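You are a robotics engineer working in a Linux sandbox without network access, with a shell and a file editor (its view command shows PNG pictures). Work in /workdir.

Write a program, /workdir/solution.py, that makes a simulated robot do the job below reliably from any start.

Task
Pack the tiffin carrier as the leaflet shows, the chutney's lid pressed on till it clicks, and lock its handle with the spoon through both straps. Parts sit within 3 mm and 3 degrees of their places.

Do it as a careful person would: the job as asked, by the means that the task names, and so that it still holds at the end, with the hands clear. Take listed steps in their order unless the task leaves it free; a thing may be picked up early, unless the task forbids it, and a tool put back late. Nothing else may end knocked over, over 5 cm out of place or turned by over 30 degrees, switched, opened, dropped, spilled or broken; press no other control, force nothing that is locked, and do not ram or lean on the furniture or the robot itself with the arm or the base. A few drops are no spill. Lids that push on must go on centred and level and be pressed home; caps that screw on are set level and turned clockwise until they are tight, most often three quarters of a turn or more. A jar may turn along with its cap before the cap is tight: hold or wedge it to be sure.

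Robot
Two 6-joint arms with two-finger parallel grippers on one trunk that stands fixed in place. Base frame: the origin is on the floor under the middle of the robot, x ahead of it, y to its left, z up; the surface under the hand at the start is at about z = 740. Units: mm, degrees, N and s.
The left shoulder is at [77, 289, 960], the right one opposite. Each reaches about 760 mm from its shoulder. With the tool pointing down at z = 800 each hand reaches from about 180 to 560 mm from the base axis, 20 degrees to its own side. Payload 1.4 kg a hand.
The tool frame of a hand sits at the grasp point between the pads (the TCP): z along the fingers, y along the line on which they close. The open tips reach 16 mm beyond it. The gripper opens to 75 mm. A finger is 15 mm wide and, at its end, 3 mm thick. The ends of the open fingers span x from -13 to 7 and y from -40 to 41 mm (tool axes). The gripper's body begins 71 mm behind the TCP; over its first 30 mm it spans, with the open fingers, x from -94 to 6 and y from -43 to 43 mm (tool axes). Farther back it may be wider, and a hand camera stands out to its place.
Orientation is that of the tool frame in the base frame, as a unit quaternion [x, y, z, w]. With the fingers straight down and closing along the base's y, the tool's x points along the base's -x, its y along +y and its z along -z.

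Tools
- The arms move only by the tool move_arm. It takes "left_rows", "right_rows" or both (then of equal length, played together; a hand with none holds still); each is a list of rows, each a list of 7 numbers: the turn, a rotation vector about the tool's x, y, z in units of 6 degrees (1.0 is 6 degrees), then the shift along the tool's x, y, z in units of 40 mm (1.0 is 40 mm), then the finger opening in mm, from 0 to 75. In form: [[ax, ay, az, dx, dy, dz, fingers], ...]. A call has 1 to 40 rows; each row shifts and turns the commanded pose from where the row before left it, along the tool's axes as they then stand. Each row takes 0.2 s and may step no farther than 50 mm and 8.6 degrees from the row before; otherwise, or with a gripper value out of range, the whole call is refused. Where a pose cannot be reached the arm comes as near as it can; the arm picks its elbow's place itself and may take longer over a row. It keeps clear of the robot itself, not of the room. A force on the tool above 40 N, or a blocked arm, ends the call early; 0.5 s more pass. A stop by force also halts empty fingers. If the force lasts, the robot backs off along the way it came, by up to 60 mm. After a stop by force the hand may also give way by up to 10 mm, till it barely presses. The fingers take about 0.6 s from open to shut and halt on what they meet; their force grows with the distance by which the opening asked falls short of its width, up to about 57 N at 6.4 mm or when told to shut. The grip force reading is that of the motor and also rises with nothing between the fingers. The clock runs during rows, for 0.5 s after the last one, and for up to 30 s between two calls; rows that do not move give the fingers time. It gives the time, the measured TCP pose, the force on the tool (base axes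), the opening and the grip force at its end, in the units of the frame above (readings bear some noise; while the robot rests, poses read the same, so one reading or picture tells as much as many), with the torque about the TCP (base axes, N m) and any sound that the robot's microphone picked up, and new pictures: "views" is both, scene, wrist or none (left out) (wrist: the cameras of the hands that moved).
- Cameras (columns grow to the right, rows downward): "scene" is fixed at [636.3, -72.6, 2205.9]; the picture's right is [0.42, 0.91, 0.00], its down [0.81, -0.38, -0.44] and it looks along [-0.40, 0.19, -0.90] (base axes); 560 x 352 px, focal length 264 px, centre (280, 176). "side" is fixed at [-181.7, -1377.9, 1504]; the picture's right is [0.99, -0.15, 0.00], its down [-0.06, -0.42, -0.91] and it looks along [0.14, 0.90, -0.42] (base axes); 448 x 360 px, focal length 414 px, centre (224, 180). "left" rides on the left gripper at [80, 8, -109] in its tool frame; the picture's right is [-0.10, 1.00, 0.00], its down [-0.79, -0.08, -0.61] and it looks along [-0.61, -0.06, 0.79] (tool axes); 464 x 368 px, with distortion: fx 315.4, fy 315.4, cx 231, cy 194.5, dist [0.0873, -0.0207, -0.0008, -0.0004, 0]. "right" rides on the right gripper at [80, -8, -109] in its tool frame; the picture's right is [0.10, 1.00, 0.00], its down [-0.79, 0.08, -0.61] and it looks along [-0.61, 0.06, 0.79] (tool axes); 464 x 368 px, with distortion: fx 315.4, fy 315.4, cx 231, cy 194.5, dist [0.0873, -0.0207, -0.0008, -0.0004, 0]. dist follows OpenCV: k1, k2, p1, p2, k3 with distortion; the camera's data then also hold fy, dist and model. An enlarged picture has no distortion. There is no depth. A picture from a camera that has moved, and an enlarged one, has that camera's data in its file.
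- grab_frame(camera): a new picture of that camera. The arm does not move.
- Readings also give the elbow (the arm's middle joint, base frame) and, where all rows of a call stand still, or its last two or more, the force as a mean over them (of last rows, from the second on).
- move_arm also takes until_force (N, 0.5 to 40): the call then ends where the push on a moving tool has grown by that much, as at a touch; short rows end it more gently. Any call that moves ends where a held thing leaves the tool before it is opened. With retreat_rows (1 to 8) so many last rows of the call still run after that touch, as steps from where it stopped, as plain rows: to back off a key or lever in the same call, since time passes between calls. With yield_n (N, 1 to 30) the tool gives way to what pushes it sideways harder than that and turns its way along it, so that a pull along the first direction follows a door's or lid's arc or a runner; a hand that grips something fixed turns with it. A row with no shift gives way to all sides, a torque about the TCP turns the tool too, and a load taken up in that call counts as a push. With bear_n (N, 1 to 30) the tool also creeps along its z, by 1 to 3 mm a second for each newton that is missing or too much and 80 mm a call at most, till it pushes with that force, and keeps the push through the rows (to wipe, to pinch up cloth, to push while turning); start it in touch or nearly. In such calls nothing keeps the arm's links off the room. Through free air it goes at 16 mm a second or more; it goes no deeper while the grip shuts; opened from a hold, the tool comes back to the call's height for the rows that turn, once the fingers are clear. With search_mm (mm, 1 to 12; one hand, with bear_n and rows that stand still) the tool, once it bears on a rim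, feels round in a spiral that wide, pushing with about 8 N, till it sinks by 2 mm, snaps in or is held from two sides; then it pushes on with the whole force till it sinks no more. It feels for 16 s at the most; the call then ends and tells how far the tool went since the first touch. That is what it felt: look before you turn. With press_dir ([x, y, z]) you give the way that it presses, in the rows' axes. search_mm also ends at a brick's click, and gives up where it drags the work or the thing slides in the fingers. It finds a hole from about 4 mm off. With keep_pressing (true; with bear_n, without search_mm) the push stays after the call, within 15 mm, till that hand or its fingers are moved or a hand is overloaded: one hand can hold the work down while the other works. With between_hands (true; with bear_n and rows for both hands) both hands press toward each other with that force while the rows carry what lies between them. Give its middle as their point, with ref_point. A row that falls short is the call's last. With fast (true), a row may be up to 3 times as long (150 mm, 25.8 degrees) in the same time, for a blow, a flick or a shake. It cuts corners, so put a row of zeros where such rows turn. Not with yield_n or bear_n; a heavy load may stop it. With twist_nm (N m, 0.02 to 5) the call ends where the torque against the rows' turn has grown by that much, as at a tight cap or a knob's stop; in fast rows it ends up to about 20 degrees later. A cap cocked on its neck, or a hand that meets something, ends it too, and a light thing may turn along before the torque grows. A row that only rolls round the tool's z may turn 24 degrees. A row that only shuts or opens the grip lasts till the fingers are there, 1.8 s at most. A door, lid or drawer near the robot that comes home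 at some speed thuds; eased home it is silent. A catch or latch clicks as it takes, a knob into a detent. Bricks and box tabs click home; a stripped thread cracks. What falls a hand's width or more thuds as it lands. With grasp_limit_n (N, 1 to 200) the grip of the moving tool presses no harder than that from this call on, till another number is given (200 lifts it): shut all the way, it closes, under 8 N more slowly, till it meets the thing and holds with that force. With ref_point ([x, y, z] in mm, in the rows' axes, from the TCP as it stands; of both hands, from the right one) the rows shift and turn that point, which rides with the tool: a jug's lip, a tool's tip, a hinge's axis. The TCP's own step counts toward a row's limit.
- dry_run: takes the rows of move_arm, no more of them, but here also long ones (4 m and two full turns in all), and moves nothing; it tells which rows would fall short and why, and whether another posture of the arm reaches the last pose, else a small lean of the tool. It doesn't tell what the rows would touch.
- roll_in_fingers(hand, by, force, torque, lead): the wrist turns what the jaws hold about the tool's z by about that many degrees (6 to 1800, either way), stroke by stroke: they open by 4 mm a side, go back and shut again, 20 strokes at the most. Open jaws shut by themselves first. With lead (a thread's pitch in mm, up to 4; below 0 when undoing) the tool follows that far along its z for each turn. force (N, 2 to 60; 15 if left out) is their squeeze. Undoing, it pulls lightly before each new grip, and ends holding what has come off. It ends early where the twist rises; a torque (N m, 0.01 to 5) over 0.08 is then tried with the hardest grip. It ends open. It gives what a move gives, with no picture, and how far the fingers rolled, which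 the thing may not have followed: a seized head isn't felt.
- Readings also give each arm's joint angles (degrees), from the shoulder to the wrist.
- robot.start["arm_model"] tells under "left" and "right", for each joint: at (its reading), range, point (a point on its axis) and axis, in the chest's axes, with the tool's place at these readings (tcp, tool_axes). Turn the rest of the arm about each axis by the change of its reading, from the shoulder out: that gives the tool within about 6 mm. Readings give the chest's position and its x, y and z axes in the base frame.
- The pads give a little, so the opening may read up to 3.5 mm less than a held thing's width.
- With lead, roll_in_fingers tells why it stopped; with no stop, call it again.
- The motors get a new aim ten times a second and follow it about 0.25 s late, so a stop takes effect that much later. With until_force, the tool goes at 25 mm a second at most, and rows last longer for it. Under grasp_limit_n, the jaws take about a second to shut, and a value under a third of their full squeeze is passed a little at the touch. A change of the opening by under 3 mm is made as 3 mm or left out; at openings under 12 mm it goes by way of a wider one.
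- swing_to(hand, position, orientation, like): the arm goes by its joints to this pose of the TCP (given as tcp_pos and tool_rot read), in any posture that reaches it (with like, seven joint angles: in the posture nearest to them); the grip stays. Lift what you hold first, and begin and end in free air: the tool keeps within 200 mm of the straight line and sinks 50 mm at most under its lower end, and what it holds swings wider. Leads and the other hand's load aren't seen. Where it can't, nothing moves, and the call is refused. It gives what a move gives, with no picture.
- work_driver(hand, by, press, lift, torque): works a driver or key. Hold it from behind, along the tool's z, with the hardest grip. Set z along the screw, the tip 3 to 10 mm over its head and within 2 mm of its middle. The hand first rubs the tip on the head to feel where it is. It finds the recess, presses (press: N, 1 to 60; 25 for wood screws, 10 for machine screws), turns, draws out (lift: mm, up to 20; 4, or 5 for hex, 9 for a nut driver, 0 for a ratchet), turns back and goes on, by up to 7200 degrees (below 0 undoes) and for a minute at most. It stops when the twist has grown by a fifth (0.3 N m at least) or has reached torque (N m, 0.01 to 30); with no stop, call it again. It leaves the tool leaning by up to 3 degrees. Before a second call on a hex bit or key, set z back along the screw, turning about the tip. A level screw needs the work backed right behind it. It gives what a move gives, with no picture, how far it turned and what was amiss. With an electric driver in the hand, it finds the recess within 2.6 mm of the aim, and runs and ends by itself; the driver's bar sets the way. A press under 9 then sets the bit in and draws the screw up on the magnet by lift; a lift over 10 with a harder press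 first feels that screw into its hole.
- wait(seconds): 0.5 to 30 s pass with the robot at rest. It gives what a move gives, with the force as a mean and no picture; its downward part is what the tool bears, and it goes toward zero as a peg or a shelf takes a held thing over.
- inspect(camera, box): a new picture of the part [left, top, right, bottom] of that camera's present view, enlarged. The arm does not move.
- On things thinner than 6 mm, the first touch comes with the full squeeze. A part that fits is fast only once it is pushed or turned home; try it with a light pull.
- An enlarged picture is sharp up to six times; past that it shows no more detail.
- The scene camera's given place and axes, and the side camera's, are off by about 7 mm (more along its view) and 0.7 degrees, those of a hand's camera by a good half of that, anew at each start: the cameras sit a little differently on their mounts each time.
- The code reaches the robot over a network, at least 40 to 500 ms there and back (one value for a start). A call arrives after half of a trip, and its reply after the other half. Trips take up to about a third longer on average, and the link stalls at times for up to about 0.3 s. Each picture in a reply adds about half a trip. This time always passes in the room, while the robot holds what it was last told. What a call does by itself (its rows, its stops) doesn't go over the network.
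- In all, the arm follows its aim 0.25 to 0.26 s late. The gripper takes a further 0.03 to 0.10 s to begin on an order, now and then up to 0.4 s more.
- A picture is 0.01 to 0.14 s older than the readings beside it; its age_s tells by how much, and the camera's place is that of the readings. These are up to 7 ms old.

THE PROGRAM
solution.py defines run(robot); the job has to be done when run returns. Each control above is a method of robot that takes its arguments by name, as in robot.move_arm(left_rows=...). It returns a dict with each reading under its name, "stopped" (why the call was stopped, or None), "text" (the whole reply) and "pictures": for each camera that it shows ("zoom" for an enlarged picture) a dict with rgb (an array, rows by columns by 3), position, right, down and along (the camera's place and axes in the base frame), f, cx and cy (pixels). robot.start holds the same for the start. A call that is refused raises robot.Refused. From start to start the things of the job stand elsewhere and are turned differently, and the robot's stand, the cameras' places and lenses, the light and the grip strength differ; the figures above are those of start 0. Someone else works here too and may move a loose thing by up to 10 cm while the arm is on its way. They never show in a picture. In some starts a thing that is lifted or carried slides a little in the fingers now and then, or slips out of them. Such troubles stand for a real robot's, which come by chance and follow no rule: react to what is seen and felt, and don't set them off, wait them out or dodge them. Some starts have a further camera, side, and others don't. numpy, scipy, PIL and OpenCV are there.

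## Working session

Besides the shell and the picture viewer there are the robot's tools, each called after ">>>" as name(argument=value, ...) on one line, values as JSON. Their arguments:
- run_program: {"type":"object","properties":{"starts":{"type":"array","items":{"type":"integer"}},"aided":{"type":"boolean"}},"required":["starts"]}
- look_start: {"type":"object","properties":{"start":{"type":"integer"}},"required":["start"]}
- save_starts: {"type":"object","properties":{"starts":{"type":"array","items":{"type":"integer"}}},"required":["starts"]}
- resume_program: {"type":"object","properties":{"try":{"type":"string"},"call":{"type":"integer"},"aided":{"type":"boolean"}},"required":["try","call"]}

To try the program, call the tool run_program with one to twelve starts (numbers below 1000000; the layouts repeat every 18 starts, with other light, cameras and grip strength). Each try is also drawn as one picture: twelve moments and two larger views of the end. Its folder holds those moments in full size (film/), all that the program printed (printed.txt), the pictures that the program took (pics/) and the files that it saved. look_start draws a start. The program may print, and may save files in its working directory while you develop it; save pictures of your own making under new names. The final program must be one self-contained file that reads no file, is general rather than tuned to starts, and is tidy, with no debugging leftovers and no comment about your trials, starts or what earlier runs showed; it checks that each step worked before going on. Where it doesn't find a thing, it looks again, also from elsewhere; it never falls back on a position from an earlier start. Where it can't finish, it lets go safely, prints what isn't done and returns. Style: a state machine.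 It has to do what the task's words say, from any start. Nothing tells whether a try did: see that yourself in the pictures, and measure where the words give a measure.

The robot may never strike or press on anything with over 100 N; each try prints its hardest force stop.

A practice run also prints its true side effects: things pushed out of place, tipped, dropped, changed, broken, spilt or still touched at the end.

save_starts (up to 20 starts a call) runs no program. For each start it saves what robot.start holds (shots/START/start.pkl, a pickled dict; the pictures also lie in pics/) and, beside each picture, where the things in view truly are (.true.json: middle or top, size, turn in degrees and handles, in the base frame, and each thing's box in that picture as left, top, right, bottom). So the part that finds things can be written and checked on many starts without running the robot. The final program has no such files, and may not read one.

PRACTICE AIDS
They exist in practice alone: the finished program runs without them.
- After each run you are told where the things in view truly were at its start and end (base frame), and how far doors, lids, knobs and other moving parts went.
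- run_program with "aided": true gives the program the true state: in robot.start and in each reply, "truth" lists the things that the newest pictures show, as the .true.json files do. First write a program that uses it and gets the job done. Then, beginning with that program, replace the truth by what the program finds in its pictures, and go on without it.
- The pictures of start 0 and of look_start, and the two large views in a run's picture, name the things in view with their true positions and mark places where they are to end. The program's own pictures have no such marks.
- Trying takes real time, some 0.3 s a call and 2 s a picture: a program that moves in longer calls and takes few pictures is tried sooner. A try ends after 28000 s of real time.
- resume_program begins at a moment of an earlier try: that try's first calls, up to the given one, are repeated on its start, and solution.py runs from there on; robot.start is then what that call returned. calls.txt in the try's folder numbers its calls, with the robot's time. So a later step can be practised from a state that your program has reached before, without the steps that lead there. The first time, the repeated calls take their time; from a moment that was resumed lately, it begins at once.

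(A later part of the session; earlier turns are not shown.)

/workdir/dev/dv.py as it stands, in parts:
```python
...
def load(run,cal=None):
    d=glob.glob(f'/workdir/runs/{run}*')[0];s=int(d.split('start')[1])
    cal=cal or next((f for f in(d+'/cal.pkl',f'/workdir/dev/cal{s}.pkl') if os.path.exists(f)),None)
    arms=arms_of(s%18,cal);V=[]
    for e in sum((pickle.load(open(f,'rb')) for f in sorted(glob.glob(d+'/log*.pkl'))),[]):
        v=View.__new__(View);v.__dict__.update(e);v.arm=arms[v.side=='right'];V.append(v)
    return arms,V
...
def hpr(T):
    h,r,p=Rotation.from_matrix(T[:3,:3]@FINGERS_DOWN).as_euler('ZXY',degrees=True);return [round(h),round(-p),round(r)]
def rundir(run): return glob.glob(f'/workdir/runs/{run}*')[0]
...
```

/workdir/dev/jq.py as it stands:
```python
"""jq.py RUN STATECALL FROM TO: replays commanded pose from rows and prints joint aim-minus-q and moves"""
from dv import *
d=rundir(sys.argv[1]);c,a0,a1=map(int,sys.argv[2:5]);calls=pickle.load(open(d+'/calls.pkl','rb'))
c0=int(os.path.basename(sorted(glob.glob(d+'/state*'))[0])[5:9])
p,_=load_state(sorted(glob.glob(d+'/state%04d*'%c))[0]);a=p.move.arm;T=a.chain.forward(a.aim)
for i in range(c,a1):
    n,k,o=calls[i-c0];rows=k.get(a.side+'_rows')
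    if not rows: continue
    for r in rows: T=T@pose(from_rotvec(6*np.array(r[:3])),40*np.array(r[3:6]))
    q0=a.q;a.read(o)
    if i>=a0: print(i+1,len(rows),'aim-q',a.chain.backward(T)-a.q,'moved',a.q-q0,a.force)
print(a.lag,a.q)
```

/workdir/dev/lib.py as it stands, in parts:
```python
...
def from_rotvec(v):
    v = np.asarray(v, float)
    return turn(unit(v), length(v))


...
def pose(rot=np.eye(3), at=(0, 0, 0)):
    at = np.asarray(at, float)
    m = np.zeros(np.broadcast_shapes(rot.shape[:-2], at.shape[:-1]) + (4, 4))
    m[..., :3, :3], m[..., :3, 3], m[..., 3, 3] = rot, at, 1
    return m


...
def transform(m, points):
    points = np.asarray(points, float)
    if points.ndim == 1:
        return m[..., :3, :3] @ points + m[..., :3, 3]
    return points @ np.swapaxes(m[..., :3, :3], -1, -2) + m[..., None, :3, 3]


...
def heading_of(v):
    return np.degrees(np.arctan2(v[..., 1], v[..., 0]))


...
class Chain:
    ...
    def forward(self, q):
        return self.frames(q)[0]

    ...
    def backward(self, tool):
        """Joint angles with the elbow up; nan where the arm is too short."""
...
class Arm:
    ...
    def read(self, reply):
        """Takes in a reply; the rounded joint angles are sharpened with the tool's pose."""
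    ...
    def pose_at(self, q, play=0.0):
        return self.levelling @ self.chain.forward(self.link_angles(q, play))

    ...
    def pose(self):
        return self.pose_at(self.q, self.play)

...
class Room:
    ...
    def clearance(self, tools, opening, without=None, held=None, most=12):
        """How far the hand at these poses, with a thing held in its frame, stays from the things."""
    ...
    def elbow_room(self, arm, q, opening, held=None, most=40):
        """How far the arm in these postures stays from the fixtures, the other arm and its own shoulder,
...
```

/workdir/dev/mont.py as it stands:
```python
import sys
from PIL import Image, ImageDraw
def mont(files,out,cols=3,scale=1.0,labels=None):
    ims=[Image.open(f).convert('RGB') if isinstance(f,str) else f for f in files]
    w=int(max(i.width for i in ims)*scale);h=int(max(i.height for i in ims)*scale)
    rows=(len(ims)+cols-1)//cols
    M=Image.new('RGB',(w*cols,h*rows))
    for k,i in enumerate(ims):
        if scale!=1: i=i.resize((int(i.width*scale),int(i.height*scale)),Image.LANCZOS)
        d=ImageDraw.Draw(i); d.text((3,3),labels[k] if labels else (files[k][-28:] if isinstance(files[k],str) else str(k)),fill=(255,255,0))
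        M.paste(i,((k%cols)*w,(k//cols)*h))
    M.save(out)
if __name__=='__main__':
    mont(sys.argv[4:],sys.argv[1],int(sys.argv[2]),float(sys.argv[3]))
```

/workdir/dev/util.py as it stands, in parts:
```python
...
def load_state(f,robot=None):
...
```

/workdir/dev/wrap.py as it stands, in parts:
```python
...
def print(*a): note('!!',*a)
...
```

```bash
cd /workdir; cat src/h_room.py
```

```text
# ----------------------------------------------------------------------------------------------
# The room: clearances, routes and viewpoints
# ----------------------------------------------------------------------------------------------

LIFT = 55 * EZ
FROM_ABOVE, FROM_BESIDE = 0.8, 0.4   # sines of the angles at which a camera looks down
PARKED = np.array([-25.0, -10, 90, 60, 90, 0])
UNSURVEYED = Shape("unsurveyed space", boxes=[[(150, -900, 900), (900, 900, 915)], [(650, -900, 900), (660, 900, 1030)],
                                              [(300, 660, 900), (900, 900, 990)]])
NEIGHBOURS = Shape("things beside the job", boxes=[[(330, 5, 0), (1200, 900, 100)], [(330, 80, 0), (1200, 900, 250)]])
ROOM_FOR_HAND = Shape("hand", boxes=[[(-105, -70, -170), (120, 70, -45)], [(-70, -60, -45), (20, 60, 25)]])


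class Room:
    """What is known to stand on the table, and how the arms get past it."""

    def __init__(self, arms):
        self.arms, self.things, self.frame, self.bare = arms, [], None, None
        self.fixtures = [STAND, Thing(UNSURVEYED, np.eye(4))]
        self.floor, self.left_edge = UNSURVEYED.boxes[0][1, 2], 0.0
        self.rng = np.random.default_rng(0)

    def other(self, arm):
        return self.arms[arm is self.arms[0]]

    def add(self, things):
        """Notes things of the job. Others are taken to stand beyond the leftmost of them."""
        self.things += things
        self.left_edge = max(self.left_edge, *(thing.skin[:, 1].max() for thing in things))
        self.fixtures[2:] = [Thing(NEIGHBOURS, shift(0, self.left_edge, TABLE_Z))]

    @contextmanager
    def keeping_above(self, height):
        """Within this, the hands reckon with unknown things of some height."""
        self.floor += height
        try:
            yield
        finally:
            self.floor -= height

    def on_carrier(self, at):
        return length((at - self.frame.pose)[:2, 3]) < 55

    def way_off(self, shape, at):
        """The straight move that frees a thing from where it sits."""
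        if not self.on_carrier(at):
            return LIFT
        if shape is SPOON:
            return (180 - (at - self.frame.pose)[:3, 3] @ at[:3, 0]) * at[:3, 0]
        if shape in (TIN, LID, HANDLE):
            return (self.frame.pose[2, 3] + FRAME.top + 12 - at[2, 3]) * EZ
        return 35 * EZ if shape is CAP else LIFT

    def loads(self):
        """The things in the hands, where they now are."""
        for arm in self.arms:
            if arm.held:
                arm.held.pose = arm.pose @ arm.grasp
        return [arm.held for arm in self.arms if arm.held]

    def body_of(self, arm, hand=ROOM_FOR_HAND):
        """An arm as things that are in the other one's way."""
        joints = arm.chain.frames(arm.q)[1]
        links = Shape("arm", rods=[[a, b, 55] for a, b in itertools.pairwise(joints[:4])],
                      balls=[[p, (70, 70, 70)] for p in joints[2:5]])
        held = [Thing(arm.held.shape, arm.pose @ arm.grasp)] if arm.held else []
        return [Thing(links, np.eye(4)), Thing(hand, arm.pose), *held]

    def screening(self, arm):
        """The parts of the robot that may be in the way of an arm's camera."""
        return [STAND, *self.body_of(self.other(arm), Hand(self.other(arm).width))[:2]]

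    def clearance(self, tools, opening, without=None, held=None, most=12):
        """How far the hand at these poses, with a thing held in its frame, stays from the things."""
        things = [thing for thing in self.things if thing is not without]
        skin = np.vstack([np.zeros((0, 3))] + [thing.skin for thing in things])
        gaps = gap_to(things, transform(tools, finger_corners(opening)[:, :3].reshape(-1, 3)), most).min(1)
        for first in range(0, len(tools), 100):
            local = transform(inverse(tools[first:first + 100]), skin)
            i, j = np.nonzero(np.all(np.abs(local - [8, 0, -92]) < np.add([102, 64, 108], most), axis=-1))
            np.minimum.at(gaps, first + i, Hand(opening).distance(local[i, j]))
            if held and things:
                gaps[first:first + 100] = np.minimum(gaps[first:first + 100], gap_to([held], local, most).min(1))
        return gaps

    def elbow_room(self, arm, q, opening, held=None, most=40):
        """How far the arm in these postures stays from the fixtures, the other arm and its own shoulder,
        and how far its forearm stays from the things."""
        tools, joints, _ = arm.chain.frames(arm.link_angles(q))
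        load = [transform(held.pose, held.shape.skin[::3])] if held else []
        points = transform(tools, np.vstack([hand_points(opening), *load]))
        motor = 1.6 * joints[:, 4:5] - 0.6 * transform(tools, [WRIST])
        forearm = np.concatenate([np.linspace(joints[:, 2], joints[:, 3], 7, axis=1), motor], 1)
        own = np.concatenate([joints[:, :1] - 20 * EZ, np.linspace(joints[:, 1], joints[:, 2], 7, axis=1)], 1)
        around_it = self.fixtures + self.body_of(self.other(arm))
        return np.min([gap_to(around_it, points, most).min(1),
                       gap_to(around_it + self.things, forearm, most + 42).min(1) - 42,
                       length(points[:, :, None] - own[:, None]).min((1, 2)) - 45], axis=0)

    def leeway(self, arm, q, most=40):
        """How far the arm in these postures, as it now is, stays from everything."""
        opening, tools = max(arm.width, arm.opening), arm.pose_at(q)
        held = arm.held and Thing(arm.held.shape, arm.grasp)
        points = np.vstack([hand_points(opening), *([transform(held.pose, held.shape.skin)] if held else [])])
        return np.min([self.elbow_room(arm, q, opening, held, most), self.clearance(tools, opening, None, held, most),
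                       transform(tools, points)[..., 2].min(1) - self.floor], axis=0)

    def postures(self, arm, count):
        """Random postures with the hand over the table."""
        q = self.rng.uniform([-45, -50, 45, -75, 25, -105], [95, 70, 160, 80, 155, 105], (count, 6))
        tools = arm.chain.forward(q)
        x, y, z = tools[:, :3, 3].T
        return q[(x > 190) & (np.abs(y) < 620) & (z > 955) & (z < 1200) & (tools[:, 2, 2] < 0.3)]

    def risks(self, arm, q):
        """Weights of postures, so that things are carried low and well inside the table's edges."""
        spots = arm.chain.forward(q)[:, :3, 3]
        return 1 + bool(arm.held) * (edge_risk(spots) + np.maximum(0, spots[:, 2] - 800) / 100)

    def route(self, arm, goal):
        """The shortest way to a posture, of some random ones, that keeps well clear of everything."""
        ends = np.array([arm.q, goal])
        raised = [[q] + [r for r in arm.joints_for(pose(at=np.outer([50, 110], EZ)) @ arm.pose_at(q))
                         if arm.chain.margin(r) > 0] + [q - [0, 12, 0, 0, 0, 0]] for q in ends]
        routes = [[a, b] for a in raised[0] for b in raised[1]]
        for a, b in routes * 14:
            via = (a + b) / 2 + self.rng.normal(size=6) * self.rng.uniform(0, 1) * [25, 20, 20, 15, 10, 20]
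            via[1] -= self.rng.uniform(0, 25)
            if arm.chain.margin(via) > 0:
                routes.append([a, via, b])
        paths = [joint_path([ends[0], *vias, goal], 2.5) for vias in routes]
        lengths = [length(np.diff(path, axis=0) * [1, 1, 0.7, 0.4, 0.4, 0.2]) @ self.risks(arm, path[1:]) for path in paths]
        at_ends = self.leeway(arm, ends) - 1.5
        for wanted, most_tilt in ((30, 14), (16, 25)):
            for i in np.argsort(lengths):
                tools = arm.pose_at(paths[i])
                if arm.held and arm.held.shape is CUP and tilt_of(tools @ arm.grasp).max() > most_tilt:
                    continue
                gone = np.abs(paths[i][:, None] - ends).max(-1)
                needed = np.minimum(wanted, (at_ends + 0.5 * gone).min(1))
                if all(np.all(self.leeway(arm, paths[i][k::4]) >= needed[k::4]) for k in range(4)):
                    return [q for q in routes[i] if np.abs(q - ends).max(1).min() > 0] + [goal]
        raise Setback("no free way for the %s arm" % arm.side)

    def travel(self, arm, goal):
        if np.abs(goal - arm.q).max() > 1:
            arm.swing(*self.route(arm, goal), step=3 if arm.held else 5)

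    def park(self):
        for arm in self.arms:
            if not arm.held:
                self.travel(arm, PARKED)

    def viewpoint(self, arm, points, eyes, steepness):
        """A posture, and its worth, from which the camera sees points well and not as from other eyes."""
        middle, count = points.mean(0), 4000
        nearest = np.clip(3.4 * length(points - middle).max(), 200, 360)
        ways = unit(self.rng.normal(size=(count, 3)) + 1.6 * steepness * EZ)
        ranges = nearest + self.rng.exponential(70, count)
        sideways = unit(np.cross(ways, self.rng.normal(size=(count, 3))))
        rots = np.stack([sideways, np.cross(sideways, ways), -ways], -1) @ turn(EX, -15)
        cameras = pose(rots, middle + ranges[:, None] * ways)
        q = arm.joints_for(cameras @ inverse(arm.mount), rounds=3)
        worth = -ranges / 400 - 3 * (ways[:, 2] - steepness) ** 2 - np.abs(q - arm.q).max(1) / 400
        for eye in eyes:
            worth -= 1.5 * np.clip(ways @ unit(eye - middle), 0, 1) ** 4
        index = np.flatnonzero(arm.chain.margin(q) > 3)
        index = index[np.argsort(-worth[index])[:400]]
        index = index[self.leeway(arm, q[index]) > 25][:40] if len(index) else index
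        if not len(index):
            return None, -np.inf
        hiding, some = self.things + self.loads() + self.screening(arm), thinned(points, 40)
        seen = [in_sight(hiding, some, camera[:3, 3]) & in_picture(camera, some) for camera in cameras[index]]
        worth = worth[index] + 3 * np.mean(seen, axis=1)
        return q[index[worth.argmax()]], worth.max()

    def sighting(self, arm, tool, points):
        """A posture with the hand close to a pose, and turned like it, whose camera sees some points."""
        steps = np.arange(-140, 141, 28)
        offsets = grid(steps, steps, [0, 35, 70, 120])
        tools, points = pose(at=offsets) @ tool, thinned(points, 40)
        local, eye = transform(inverse(tools), points), arm.mount[:3, 3]
        x, y, z = np.moveaxis(transform(inverse(arm.mount), local), -1, 0)
        seen = (np.abs(x) < 0.68 * z) & (y > -0.56 * z) & (y < 0.3 * z)
        for reach in range(80, 150, 4):
            seen[seen] = Hand(arm.width).distance(eye + reach * unit(local[seen] - eye)) > 2
        if arm.held:
            seen[seen] = in_sight([Thing(arm.held.shape, arm.grasp)], local[seen], eye)
        worth = np.minimum(seen.mean(1), 0.85) - length(offsets) / 450
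        q = arm.joints_for(tools)
        index = np.flatnonzero(arm.chain.margin(q) > 1)
        index = index[np.argsort(-worth[index])[:120]]
        index = index[self.leeway(arm, q[index]) > 14]
        if not len(index):
            raise Setback("the %s hand cannot get a view there" % arm.side)
        return q[index[0]]

    def look(self, arm, points):
        view = arm.look_at(points)
        view.screening = self.screening(arm)
        return view

    def views_of(self, points, *steepnesses):
        """Pictures of some points from different sides, taken by whichever hands are empty."""
        views = []
        for _ in range(len(steepnesses) + 3):
            eyes, steepness = [view.pose[:3, 3] for view in views], steepnesses[len(views)]
            options = [(*self.viewpoint(arm, points, eyes, steepness), arm) for arm in self.arms if not arm.held]
            q, _, arm = max(options, key=lambda option: option[1])
            if q is not None:
                with suppress(Setback):
                    self.travel(arm, q)
                    views.append(self.look(arm, points))
            if len(views) == len(steepnesses):
                return views
        raise Setback("no hand can get a view")

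    def tour(self, with_leaflet):
        """Pictures of the whole table."""
        views = []
        for arm in self.arms:
            self.park()
            for q in [] if arm.held else self.survey_postures(arm, with_leaflet):
                with suppress(Setback):
                    self.travel(arm, q)
                    views.append(arm.look())
        self.park()
        return views

    def survey_postures(self, arm, with_leaflet):
        """Postures from which the camera sees the arm's side of the table a few times over, and
        others, as unlike as can be, from which it sees the print of the leaflet behind the things."""
        q = self.postures(arm, 16000)
        q = q[self.leeway(arm, q) > 35]
        cameras = arm.pose_at(q) @ arm.mount
        table = grid(np.arange(170, 790, 40), arm.sign * np.arange(-80, 680, 40), [TABLE_Z])
        ways = table - cameras[:, None, :3, 3]
        worth = in_picture(cameras, table) * unit(ways)[..., 2] ** 2 / np.maximum(length(ways), 330) ** 2
        worth /= worth.max(0) + 1e-12
        chosen, seen = [], np.zeros(len(table))
        for _ in range(13):
            chosen.append(np.argmax(np.sqrt(worth) @ (seen + 0.15) ** -2))
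            seen += worth[chosen[-1]]
        backdrop = grid([800], np.arange(-150, 351, 50), [820, 880, 940])
        facing = np.flatnonzero(in_picture(cameras, backdrop).mean(1) > 0.6)
        for _ in range(12 * with_leaflet):
            unlike = length(((q[facing, None] - q[chosen[12:]]) / q[facing].std(0))).min(1)
            chosen.append(facing[unlike.argmax()])
        tour = [arm.q]
        while chosen:
            tour.append(q[chosen.pop(np.abs(q[chosen] - tour[-1]).max(1).argmin())])
        return tour[1:]


def edge_risk(spots):
    """Grows toward the table's near edges, over which a thing could roll."""
    return np.maximum(0, np.maximum(290 - spots[:, 0], -230 - spots[:, 1])) / 25


def in_picture(cameras, points):
    """Whether hand cameras at these poses show the points beyond their open fingers."""
    x, y, z = np.moveaxis(transform(inverse(cameras), points), -1, 0)
    return (y > -0.56 * z) & (np.abs(x) < 0.67 * z) & ((y < -0.15 * z) | (np.abs(x) < 0.22 * z) & (y < 0.3 * z))
```

```bash
cd /workdir/dev; export OMP_NUM_THREADS=1 OPENBLAS_NUM_THREADS=1; sed -i 's/,a.force)/,o[a.side+"_force"])/' jq.py; ls ../runs/044_start30 | grep -E "state05[4-7]"; python3 jq.py 044_start30 561 561 577; ls ../runs/044_start32 | grep -E "state03[67]"; python3 jq.py 044_start32 371 371 381;  ls ../runs/044_start25 | grep -E "state06[12]";python3 jq.py 044_start25 617 617 627
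```

```text
state0549_release.pkl
state0554_check.pkl
state0554_choose.pkl
state0558_choose.pkl
state0561_fetch.pkl
state0575_recover.pkl
state0578_choose.pkl
state0578_search.pkl
562 5 aim-q [-0.43 -0.96  0.77 -0.77  0.61 -0.38] moved [ 0.42  0.96 -0.75  0.8  -0.61  0.37] [-2.8, 0.6, -3.6]
563 20 aim-q [-1.25  0.76  1.57 -1.82  0.72 -1.3 ] moved [ 37.52  28.64  28.03 -40.21 -16.44 -10.51] [-1.0, -1.3, 1.8]
565 10 aim-q [-1.43  0.79  0.67 -1.02  1.44 -0.9 ] moved [ 0.52  6.19  1.32 -7.19  0.66  0.82] [-2.1, -1.4, 2.6]
566 3 aim-q [-1.48 -0.62  0.63 -0.86  1.24 -1.36] moved [ 0.02  0.02  0.01 -0.19  0.22  0.08] [2.8, 0.0, 0.9]
567 3 aim-q [-1.46 -0.65  0.63 -0.9   1.28 -1.31] moved [-0.06 -0.02 -0.01 -0.02 -0.03 -0.09] [0.9, 0.1, 0.1]
568 3 aim-q [-1.48 -0.69  0.62 -0.95  1.3  -1.35] moved [-0.01 -0.    0.    0.    0.   -0.  ] [1.6, -0.5, -1.2]
569 3 aim-q [-1.47 -0.73  0.63 -1.01  1.31 -1.42] moved [-0.03  0.01 -0.01  0.02  0.01  0.03] [0.8, -0.8, -0.6]
571 6 aim-q [-1.26  1.73  0.97 -2.38  1.68 -0.9 ] moved [ 1.94  1.4  -0.02 -1.84  0.14  1.56] [-3.5, -1.4, 5.1]
572 3 aim-q [-1.83  1.75  0.97 -2.22  1.78 -1.58] moved [-0.3   0.    0.07 -0.14 -0.05 -0.18] [-1.2, -0.2, 4.7]
573 3 aim-q [-1.76  1.75  0.94 -2.04  1.91 -1.45] moved [-0.1   0.06  0.06 -0.21 -0.1  -0.16] [-3.5, -0.1, 5.0]
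574 3 aim-q [-1.8   1.77  0.97 -1.97  1.9  -1.56] moved [ 0.01  0.03 -0.01 -0.1   0.04  0.07] [-2.7, -0.4, 5.8]
575 3 aim-q [-1.83  1.82  1.01 -1.98  1.92 -1.6 ] moved [ 0.01 -0.    0.   -0.02 -0.    0.  ] [-4.1, -0.6, 5.7]
576 7 aim-q [-1.62 -0.83  1.25 -0.59  1.71 -1.34] moved [-0.28 -3.86  0.01  4.38  0.21 -0.32] [3.3, 1.6, -1.2]
577 3 aim-q [-1.65 -0.76  1.28 -1.45  1.47 -1.37] moved [ 0.02 -0.11  0.01 -0.07  0.28  0.  ] [1.4, 1.1, -0.8]
[0.24 0.23 0.23 0.24 0.34 0.34] [ 15.89  24.91 117.42  16.41  73.71  -7.72]
state0360_release.pkl
state0365_check.pkl
state0365_choose.pkl
state0369_choose.pkl
state0371_fetch.pkl
state0379_recover.pkl
372 5 aim-q [-0.05 -0.28  0.1  -0.56  1.48 -0.28] moved [ 0.05  0.26 -0.08  0.56 -1.47  0.28] [-2.0, -2.6, -2.9]
373 36 aim-q [-0.86  1.19  2.95 -1.8   1.24 -1.23] moved [ 76.1   50.75  -8.29 -28.46 -15.6  -62.6 ] [0.3, -0.2, 2.0]
375 7 aim-q [-0.71  1.29  1.89 -1.38  1.64 -0.68] moved [ 1.16  2.52 -0.78 -1.08  0.17  1.23] [-0.5, 1.6, 1.1]
376 3 aim-q [-1.16  1.03  2.13 -1.36  1.59 -1.19] moved [-0.51  0.38 -0.12  0.07  0.1  -0.21] [-5.3, 4.6, 1.0]
377 3 aim-q [-1.19 -0.6   2.19 -1.35  1.15 -1.09] moved [ 0.01 -0.07 -0.03 -0.04  0.49 -0.14] [-1.9, 0.3, -1.1]
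378 3 aim-q [-1.19 -0.55  2.26 -1.37  1.19 -1.16] moved [-0.03 -0.02 -0.   -0.01 -0.    0.03] [-1.2, 1.9, -0.3]
379 3 aim-q [-1.18 -0.53  2.32 -1.42  1.22 -1.19] moved [-0.03 -0.02 -0.    0.01  0.01 -0.01] [0.9, -2.2, -0.8]
380 7 aim-q [-1.14 -0.46  2.56 -0.96  0.94 -1.48] moved [-1.15 -2.65  2.15  0.04 -0.69 -0.8 ] [3.8, -4.4, 0.9]
381 3 aim-q [-1.18  1.12  2.61 -0.97  1.44 -1.31] moved [ 0.02  0.1  -0.01  0.    0.09 -0.19] [-0.8, -0.4, 1.6]
[0.32 0.25 0.23 0.28 0.42 0.3 ] [ 50.63  42.02  81.72  32.41  71.49 -61.59]
state0612_sight.pkl
state0614_bring.pkl
state0617_lower.pkl
state0626_recover.pkl
618 3 aim-q [ 0.29 -1.52  0.32 -0.61 -0.04 -0.03] moved [ 0.37 -0.58  2.59 -2.29  0.85  0.01] [5.9, -0.9, 0.4]
619 3 aim-q [ 0.05 -0.7  -0.26 -0.21 -0.6  -0.18] moved [-0.06  0.08 -0.1   0.08 -0.59 -0.41] [1.9, 0.1, -0.9]
620 3 aim-q [-0.   -0.62 -0.34 -0.12 -0.61  0.27] moved [-0.    0.   -0.   -0.   -0.01  0.39] [1.9, -0.2, 0.0]
621 6 aim-q [ 0.03 -1.11  0.32 -0.77 -0.16 -0.02] moved [-0.05 -0.52  4.59 -4.4   0.11  0.01] [2.5, -0.1, 0.0]
622 3 aim-q [-0.01  0.1  -0.26 -0.18 -0.18  0.37] moved [-0.01  0.48 -0.08  0.04  0.13  0.2 ] [-3.1, 1.5, -2.0]
623 6 aim-q [-0.06 -0.08  1.07 -1.49 -0.21 -0.01] moved [ 0.04 -0.5   3.44 -3.65  0.17  0.  ] [1.6, 0.3, 3.0]
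624 3 aim-q [-0.01  0.73  0.94 -1.28 -0.82 -0.04] moved [-0.01 -0.04  0.26 -0.27 -0.11  0.03] [-2.0, 0.5, 3.9]
625 3 aim-q [ 0.03  1.18 -0.14 -0.25 -0.86 -0.01] moved [-0.07  0.   -0.01 -0.01 -0.01 -0.02] [-4.3, 1.9, 2.6]
626 3 aim-q [-0.04  1.25 -0.21 -0.24 -0.82 -0.04] moved [-0.02 -0.    0.01  0.01 -0.07 -0.01] [-4.1, 0.5, 2.3]
627 5 aim-q [-0.11 -0.13 -0.07 -0.2  -0.33 -0.06] moved [ 0.03 -0.05 -0.02  0.01  0.18  0.01] [-2.0, -0.9, 0.1]
[0.2  0.27 0.21 0.33 0.39 0.39] [11.94 29.88 78.3  59.81 96.89 24.92]
```

```bash
cd /workdir; t(){ awk -v a=$2 -v b=$3 '$1>=a && $1<=b' runs/044_start$1/trace.txt | cut -c1-135 ; echo; }; t 30 805 870; t 31 780 830
```

```text
806 settle l [286.5 34.5 791.8] [-4 -2.9 0.8 0 0.6 -0.4] F [2 -2.2 -1.4]
807 F162 paddu [231] [289.5 19.9 741.5] d [-0.1 0.5 0.4 0 0 0.] sup 1.00 seen 1.00 [0.2 0.5 0.4 0 0 0.]
812 settle l [285.2 28.8 778.1] [-3.3 -1.2 0.2 0.2 0.5 -0.3] F [0.5 0.2 -0.2]
817 settle l [287.9 25.9 763.7] [-1.3 -1.3 0.3 0.1 0.1 -0.3] F [-1.4 -0.5 0.5]
822 settle l [287.9 25.9 763.7] [-1.3 -1.2 0.3 0.1 0.1 -0.3] F [-2.2 0.7 0.9]
823 fingers l (34.3, 200) 34.6 3.4
825 settle l [286.2 34.7 803.] [-0.4 -1.4 0.5 -0.2 -0.1 -0.2] F [1.2 -2 -1.9]
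826 settle l [284.6 45.7 825.5] [-0.8 -1.2 0.7 -0.2 -0.1 -0.2] F [1 -1.5 -2.4]
827 F163 paddu [232] [285.1 38.9 804.1] d [-0.3 0.5 0 0 0 0.] sup 1.00 seen 0.66 [0.3 0 0.4 0 0 0.]
827 -- sight 153 443
829 F164 tin [233] [491 6.9 742.] d [0.5 -1.8 -0.7 0 0 0.] sup 0.91 seen 0.67 [0.2 0.1 0.3 0 0 0.]
829 -- bring 153 443
832 F165 paddu [234] [515.5 -10.5 809.3] d [-0.2 0.1 0.1 0 0 0.] sup 1.00 seen 0.66 [0.2 0 0.3 0 0 0.]
832 -- lower 153 443
836 F166 tin [235] [490.9 8.9 742.5] d [-0.1 2 0.5 0 0 -0.] sup 0.99 seen 0.71 [0.3 0.2 0.4 0 0 0.]
836 F167 tin [236] [490.4 6.9 742.9] d [-0.6 0 0.9 0 0 0.] sup 0.99 seen 0.60 [0.1 0.3 0.4 0 0 0.]
836 F168 paddu [235, 236] [515.8 -11.2 809.1] d [0.2 -0.6 0 0 0 0.] sup 0.87 seen 1.05 [0.1 0.3 0.2 0 0 0.]
845 settle l [512.7 -5.1 826.5] [-0.8 -0.5 0.1 0.4 0 0.1] F [2.8 -0.9 -0.3]
849 settle l [512.2 -5.4 809.9] [-1.4 -0.1 -2.4 0.4 0.2 0.1] F [3.4 -2.2 -1.4]
853 settle l [512.4 -5.2 793.2] [1.4 -1.1 0 0.1 -0.4 -0.1] F [4.8 -2.2 -1.6]
855 settle l [512.7 -5.1 776.5] [-0.1 -0.4 0.5 0.3 0.1 0.1] F [1.1 -0.2 -0.5]
855 settle l [512.7 -5.1 776.5] [-0.1 -0.4 0.5 0.3 0.1 0.1] F [1.1 -0.2 -0.5]
855 -- release 156 443
856 fingers l (42,) 41.6 0.0
857 settle l [512.7 -5.5 804.7] [1.7 -1 2.6 -0.3 -0.4 0.1] F [-0.3 1.8 -1.4]
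858 settle l [512.6 -5.5 832.4] [-0.6 0.2 -1 0 0.2 0.1] F [-0.3 0.5 -1.7]
860 fingers l (75,) 74.7 0.0
860 -- choose 156 443
860 -- check 156 443
864 F169 tin [237] [495.3 17 743.5] d [4.3 10.1 1.5 0 0 -0.] sup 0.33 seen 0.69 [0.5 0.2 0.4 0 0 0.]
864 F170 tin [237] [504.2 20.3 739.6] d [13.2 13.4 -2.4 0 0 -0.] sup 0.37 seen 0.69 [0.5 0.2 0.5 0 0 0.]
864 !! Setback: the frame is not where it was

780 settle l [443.4 -145.5 785.2] [0.3 0.4 -1.8 0.1 0.1 0.1] F [-4.1 3.4 0.8]
781 settle l [445.4 -148 770.7] [0.7 0.5 -0.5 0 0 0.2] F [-3.9 4 0.4]
781 settle l [445.4 -148 770.7] [0.7 0.5 -0.5 0 0 0.2] F [-3.9 4 0.4]
782 fingers l (31.5, 200) 31.2 7.6
784 settle l [441.3 -142.8 808.6] [-0.7 0.3 0.9 0.3 0.3 0.1] F [6 -7.8 0.]
785 settle l [437.5 -139.1 834.6] [-0.7 -0.1 0.1 0.2 0.3 0.] F [4.8 -5.4 -1.1]
786 F152 laddu [158] [439.3 -140 809.6] d [0.3 0.1 -0.8 0 0 0.] sup 1.00 seen 0.61 [0.3 0 0.4 0 0 0.]
786 -- sight 142 449
788 F153 tin [159] [439.1 106.4 826.1] d [-0.6 0.6 -0.6 0 0 0.] sup 0.80 seen 0.62 [0.1 0.1 0.3 0 0 0.]
788 F154 tin [159] [439.2 106.4 826.1] d [-0.6 0.6 -0.6 0 0 0.] sup 0.81 seen 0.62 [0.1 0.1 0.3 0 0 0.]
788 -- bring 142 449
790 F155 laddu [160] [406.9 93.6 895.2] d [0.1 -0.1 -0.3 0 0 0.] sup 0.93 seen 0.62 [0.2 0 0.3 0 0 0.]
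790 -- lower 142 449
791 settle l [408.3 95.2 913.5] [0.1 0.3 1.2 0.1 -0.3 0.] F [0.4 0.2 1.9]
792 settle l [408.3 95.4 896.] [-0.2 0.3 0.4 0.1 -0.1 0.] F [0.8 -0.1 1.3]
793 settle l [408.3 95.3 877.2] [-0.2 0.6 0.1 0.1 -0.2 0.] F [0.5 0.4 2.]
796 settle l [408.3 95.2 858.5] [0.3 0 -0.2 0 0 0.] F [-4 2.1 -0.4]
797 F156 tin [161] [440.6 107.4 825.6] d [1.4 1 -0.6 0 0 0.] sup 0.70 seen 0.42 [0.1 0.1 0.2 0 0 0.]
797 F157 tin [161] [440.6 107.4 825.5] d [1.4 1 -0.6 0 0 0.] sup 0.70 seen 0.42 [0.1 0.1 0.2 0 0 0.]
797 !! Setback: the frame is not where it was
797 -- recover 143 449
798 fingers l (31.5, 200) 31.2 8.1
799 settle l [408.6 95.2 878.9] [-0.2 0 -2.3 0 0.2 0.] F [-0.3 -0.2 -2.9]
800 settle l [408.4 95.2 899.2] [0.4 -0.4 0.7 -0.1 -0.1 0.] F [1.3 -0.5 -1.7]
801 settle l [408.3 95.2 919.5] [0 -0.4 1.2 -0.1 -0.1 -0.] F [0.6 0 -1.1]
801 -- search 143 449
801 -- search_carrier 143 449
807 F158 frame [162, 163, 164] [439.5 105.2 739.9] d [1.7 -0.9 -0.1 0 0 -2.] sup 0.96 seen 1.61 [0.2 0.2 0.3 0 0 0.2]
807 -- recover 148 449
808 fingers l (31.5, 200) 31.2 7.4
808 -- sight 148 449
811 F159 tin [165] [437.3 105.8 828.7] d [-0.3 -0.9 1.4 0 0 0.] sup 0.85 seen 0.62 [0.1 0.1 0.3 0 0 0.]
811 F160 tin [165] [437.3 105.8 828.9] d [-0.3 -0.8 1.6 0 0 0.] sup 0.83 seen 0.62 [0.1 0.1 0.3 0 0 0.]
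811 -- bring 148 449
813 F161 laddu [166] [408.2 91.8 895.6] d [0.3 -0.1 -0.2 0 0 0.] sup 0.93 seen 0.62 [0.2 0 0.3 0 0 0.]
813 -- lower 148 449
817 F162 tin [167] [438 106.3 827.2] d [0.7 0.5 -1.5 0 0 0.] sup 0.92 seen 0.54 [0.3 0.3 0.4 0 0 0.]
817 F163 tin [168] [437.5 104.7 827.8] d [0.2 -1.1 -0.8 0 0 -0.] sup 0.89 seen 0.50 [0.1 0.3 0.4 0 0 0.]
817 F164 laddu [167, 168] [407.3 92.8 895.7] d [-1 1 0.1 0 0 0.] sup 1.00 seen 1.11 [0.1 0.2 0.1 0 0 0.]
820 settle l [407.1 93.6 916.1] [0 -0.1 -0.6 0.1 0.1 -0.] F [-6.5 3.1 -1.6]
821 settle l [407.1 93.6 897.4] [-0.2 0.2 0 0 -0.2 -0.] F [2.1 -0.3 2.1]
822 settle l [407.1 93.6 879.3] [0 0.2 1.6 0 -0.2 -0.] F [-0.6 0.2 0.5]
823 settle l [407.1 93.6 861.1] [0.6 0.1 0.9 0 -0.2 -0.1] F [-0.1 0.5 0.3]
826 settle l [407.1 93.6 861.1] [0 0.1 0.2 0 0.1 -0.] F [1.4 -0.6 -1.]
826 -- release 151 449
827 fingers l (36.5,) 36.9 0.1
828 settle l [407.1 93.7 881.6] [-0.9 0.2 -1.3 0 0.1 0.] F [0.7 0.5 -1.6]
829 settle l [407.1 93.7 901.9] [0.9 -0.7 1.1 -0.1 -0.2 -0.] F [1.2 0.4 -1.6]
830 settle l [407.1 93.7 922.2] [-0.2 -0.4 2.9 -0.1 -0.2 -0.1] F [3.6 -1.5 -0.5]
```

View /workdir/runs/044_start30/film.png

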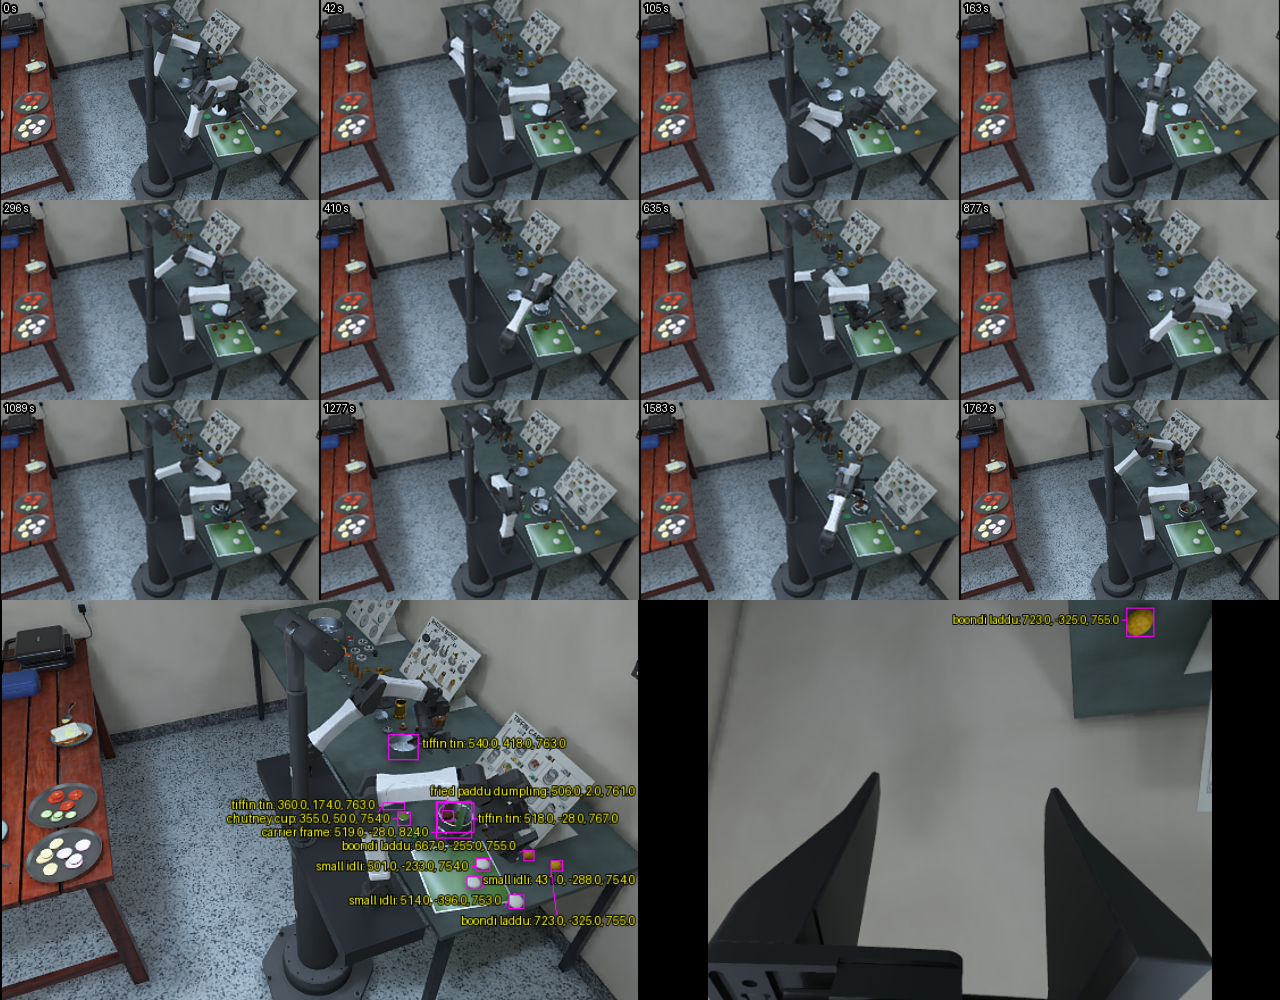

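```bash
cd /workdir/dev; export OMP_NUM_THREADS=1 OPENBLAS_NUM_THREADS=1; cat > pq.py <<'E'
"""pq.py RUN STATECALL TO: clearance along commanded rows"""
from dv import *
d=rundir(sys.argv[1]);c,a1=map(int,sys.argv[2:4]);calls=pickle.load(open(d+'/calls.pkl','rb'))
c0=int(os.path.basename(sorted(glob.glob(d+'/state*'))[0])[5:9])
p,_=load_state(sorted(glob.glob(d+'/state%04d*'%c))[0]);T={a:a.chain.forward(a.aim) for a in p.arms}
print(p.room.frame.pose[:3,3],heading_of(p.room.frame.pose[:3,0]),transform(p.room.frame.pose,[[63,0,168],[-63,0,168]]))
for i in range(c,a1):
    n,k,o=calls[i-c0]
    for a in p.arms:
        rows=k.get(a.side+'_rows')
        if not rows: continue
        print(i+1,a.side,len(rows),'from',a.pose[:3,3])
        for r in rows:
            T[a]=T[a]@pose(from_rotvec(6*np.array(r[:3])),40*np.array(r[3:6]));q=a.chain.backward(T[a]);t=a.pose_at(q)
            print('   ',t[:3,3].round(),hpr(t),'gap %.0f elbow %.0f'%(p.room.clearance(t[None],r[6],most=60)[0],p.room.elbow_room(a,q[None],r[6],most=60)[0]))
        a.read(o);print('  ->',a.pose[:3,3],o[a.side+'_force'],o['time'])
E
python3 pq.py 044_start30 855 864
```

```text
[489.81   8.72 738.95] -76.90732994184906 [[504.08 -52.64 906.95]
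 [475.54  70.08 906.95]]
856 left 5 from [512.61  -5.46 776.94]
    [512.  -5. 776.] [-22, 25, -10] gap 1 elbow 45
    [512.  -5. 776.] [-22, 25, -10] gap 1 elbow 45
    [512.  -5. 776.] [-22, 25, -10] gap 1 elbow 45
    [512.  -5. 776.] [-22, 25, -10] gap 1 elbow 45
    [512.  -5. 776.] [-22, 25, -10] gap 1 elbow 45
  -> [512.71  -5.54 777.03] [0.4, 0.3, -0.8] 1741.6
857 left 8 from [512.71  -5.54 777.03]
    [515.  -8. 792.] [-22, 26, -10] gap 4 elbow 56
    [515.  -8. 796.] [-22, 26, -10] gap 3 elbow 60
    [515.  -8. 801.] [-22, 26, -10] gap 4 elbow 60
    [515.  -8. 806.] [-22, 26, -10] gap 3 elbow 60
    [515.  -8. 810.] [-22, 26, -10] gap 4 elbow 60
    [514.  -8. 815.] [-22, 26, -10] gap 3 elbow 60
    [514.  -8. 815.] [-22, 26, -10] gap 3 elbow 60
    [514.  -8. 815.] [-22, 26, -10] gap 3 elbow 60
  -> [514.38  -6.47 807.32] [-0.3, 1.8, -1.4] 1743.8
858 left 8 from [514.38  -6.47 807.32]
    [514.  -8. 819.] [-22, 26, -10] gap 4 elbow 60
    [514.  -8. 823.] [-22, 26, -10] gap 4 elbow 60
    [514.  -7. 827.] [-22, 25, -10] gap 4 elbow 60
    [513.  -7. 832.] [-22, 25, -10] gap 5 elbow 60
    [513.  -7. 836.] [-22, 25, -10] gap 6 elbow 60
    [513.  -7. 840.] [-22, 25, -10] gap 7 elbow 60
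    [513.  -7. 840.] [-22, 25, -10] gap 7 elbow 60
    [513.  -7. 840.] [-22, 25, -10] gap 7 elbow 60
  -> [511.99  -5.22 831.48] [-0.3, 0.5, -1.7] 1746.0
859 left 11 from [511.99  -5.22 831.48]
    [512.  -7. 849.] [-22, 25, -10] gap 9 elbow 60
    [512.  -7. 858.] [-22, 25, -10] gap 11 elbow 60
    [512.  -7. 868.] [-22, 25, -10] gap 13 elbow 60
    [512.  -7. 877.] [-22, 25, -10] gap 14 elbow 60
    [512.  -7. 887.] [-22, 25, -10] gap 14 elbow 60
    [511.  -7. 896.] [-22, 25, -10] gap 14 elbow 60
    [511.  -7. 905.] [-23, 25, -10] gap 14 elbow 60
    [510.  -6. 899.] [-22, 24, -10] gap 15 elbow 60
    [510.  -6. 909.] [-22, 24, -10] gap 15 elbow 60
    [510.  -6. 909.] [-22, 24, -10] gap 15 elbow 60
    [510.  -6. 909.] [-22, 24, -10] gap 15 elbow 60
  -> [511.97  -6.25 915.72] [-5.1, 2.6, -2.1] 1748.8
860 left 5 from [511.97  -6.25 915.72]
    [511.  -6. 915.] [-22, 25, -10] gap 4 elbow 60
    [511.  -6. 915.] [-22, 25, -10] gap 4 elbow 60
    [511.  -6. 915.] [-22, 25, -10] gap 4 elbow 60
    [511.  -6. 915.] [-22, 25, -10] gap 4 elbow 60
    [511.  -6. 915.] [-22, 25, -10] gap 4 elbow 60
  -> [512.31  -6.67 915.31] [5.4, -3.2, 3.1] 1750.4
861 left 13 from [512.31  -6.67 915.31]
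    [498. -24. 903.] [-22, 24, -9] gap 6 elbow 60
    [484. -40. 892.] [-21, 23, -8] gap 24 elbow 60
    [470. -55. 885.] [-21, 22, -7] gap 24 elbow 60
    [455. -69. 878.] [-21, 22, -6] gap 13 elbow 60
    [425. -95. 865.] [-21, 22, -4] gap 21 elbow 60
    [430. -77. 879.] [-14, 21, -3] gap 30 elbow 60
    [430. -64. 880.] [-8, 21, -1] gap 40 elbow 60
    [431. -50. 881.] [-3, 21, 1] gap 51 elbow 60
    [432. -37. 882.] [3, 21, 3] gap 39 elbow 60
    [433. -24. 883.] [8, 22, 5] gap 31 elbow 60
    [434. -11. 885.] [13, 23, 6] gap 26 elbow 60
    [434. -11. 885.] [13, 23, 6] gap 26 elbow 60
    [434. -11. 885.] [13, 23, 6] gap 26 elbow 60
  -> [433.37 -15.9  882.87] [4.4, -5.6, 0.5] 1754.6
863 left 30 from [433.37 -15.9  882.87]
    [437. -19. 922.] [13, 26, 2] gap 32 elbow 60
    [438. -21. 955.] [13, 28, -1] gap 53 elbow 60
    [437. -20. 988.] [12, 30, -4] gap 60 elbow 60
    [437. -14. 976.] [14, 27, -5] gap 60 elbow 60
    [437.  -8. 964.] [16, 23, -5] gap 60 elbow 60
    [437.  -0. 956.] [20, 18, -6] gap 52 elbow 60
    [436.   8. 950.] [24, 13, -7] gap 45 elbow 60
    [436.  16. 946.] [29, 8, -8] gap 42 elbow 60
    [436.  23. 943.] [34, 2, -8] gap 41 elbow 60
    [435.  30. 941.] [39, -3, -8] gap 43 elbow 60
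    [436.  37. 941.] [44, -9, -8] gap 46 elbow 60
    [437.  44. 942.] [49, -14, -7] gap 46 elbow 60
    [442.  47. 943.] [52, -16, -7] gap 43 elbow 60
    [448.  51. 944.] [55, -19, -7] gap 40 elbow 60
    [453.  56. 943.] [58, -22, -6] gap 36 elbow 60
    [458.  61. 943.] [61, -24, -5] gap 33 elbow 60
    [462.  66. 943.] [64, -27, -4] gap 31 elbow 60
    [467.  72. 943.] [67, -29, -3] gap 31 elbow 60
    [473.  78. 943.] [70, -32, -1] gap 33 elbow 60
    [478.  84. 943.] [73, -34, 0] gap 37 elbow 60
    [484.  90. 944.] [76, -36, 2] gap 40 elbow 60
    [489.  97. 944.] [79, -38, 4] gap 41 elbow 60
    [495. 104. 945.] [82, -41, 5] gap 43 elbow 60
    [501. 112. 946.] [84, -43, 7] gap 47 elbow 60
    [507. 120. 947.] [87, -45, 9] gap 52 elbow 60
    [512. 128. 948.] [89, -47, 11] gap 58 elbow 60
    [518. 137. 949.] [92, -49, 13] gap 60 elbow 60
    [524. 147. 950.] [94, -51, 16] gap 60 elbow 60
    [524. 146. 950.] [94, -51, 16] gap 60 elbow 60
    [524. 147. 950.] [94, -51, 16] gap 60 elbow 60
  -> [522.8  141.31 954.24] [-7.0, -1.1, -0.8] 1762.3
```

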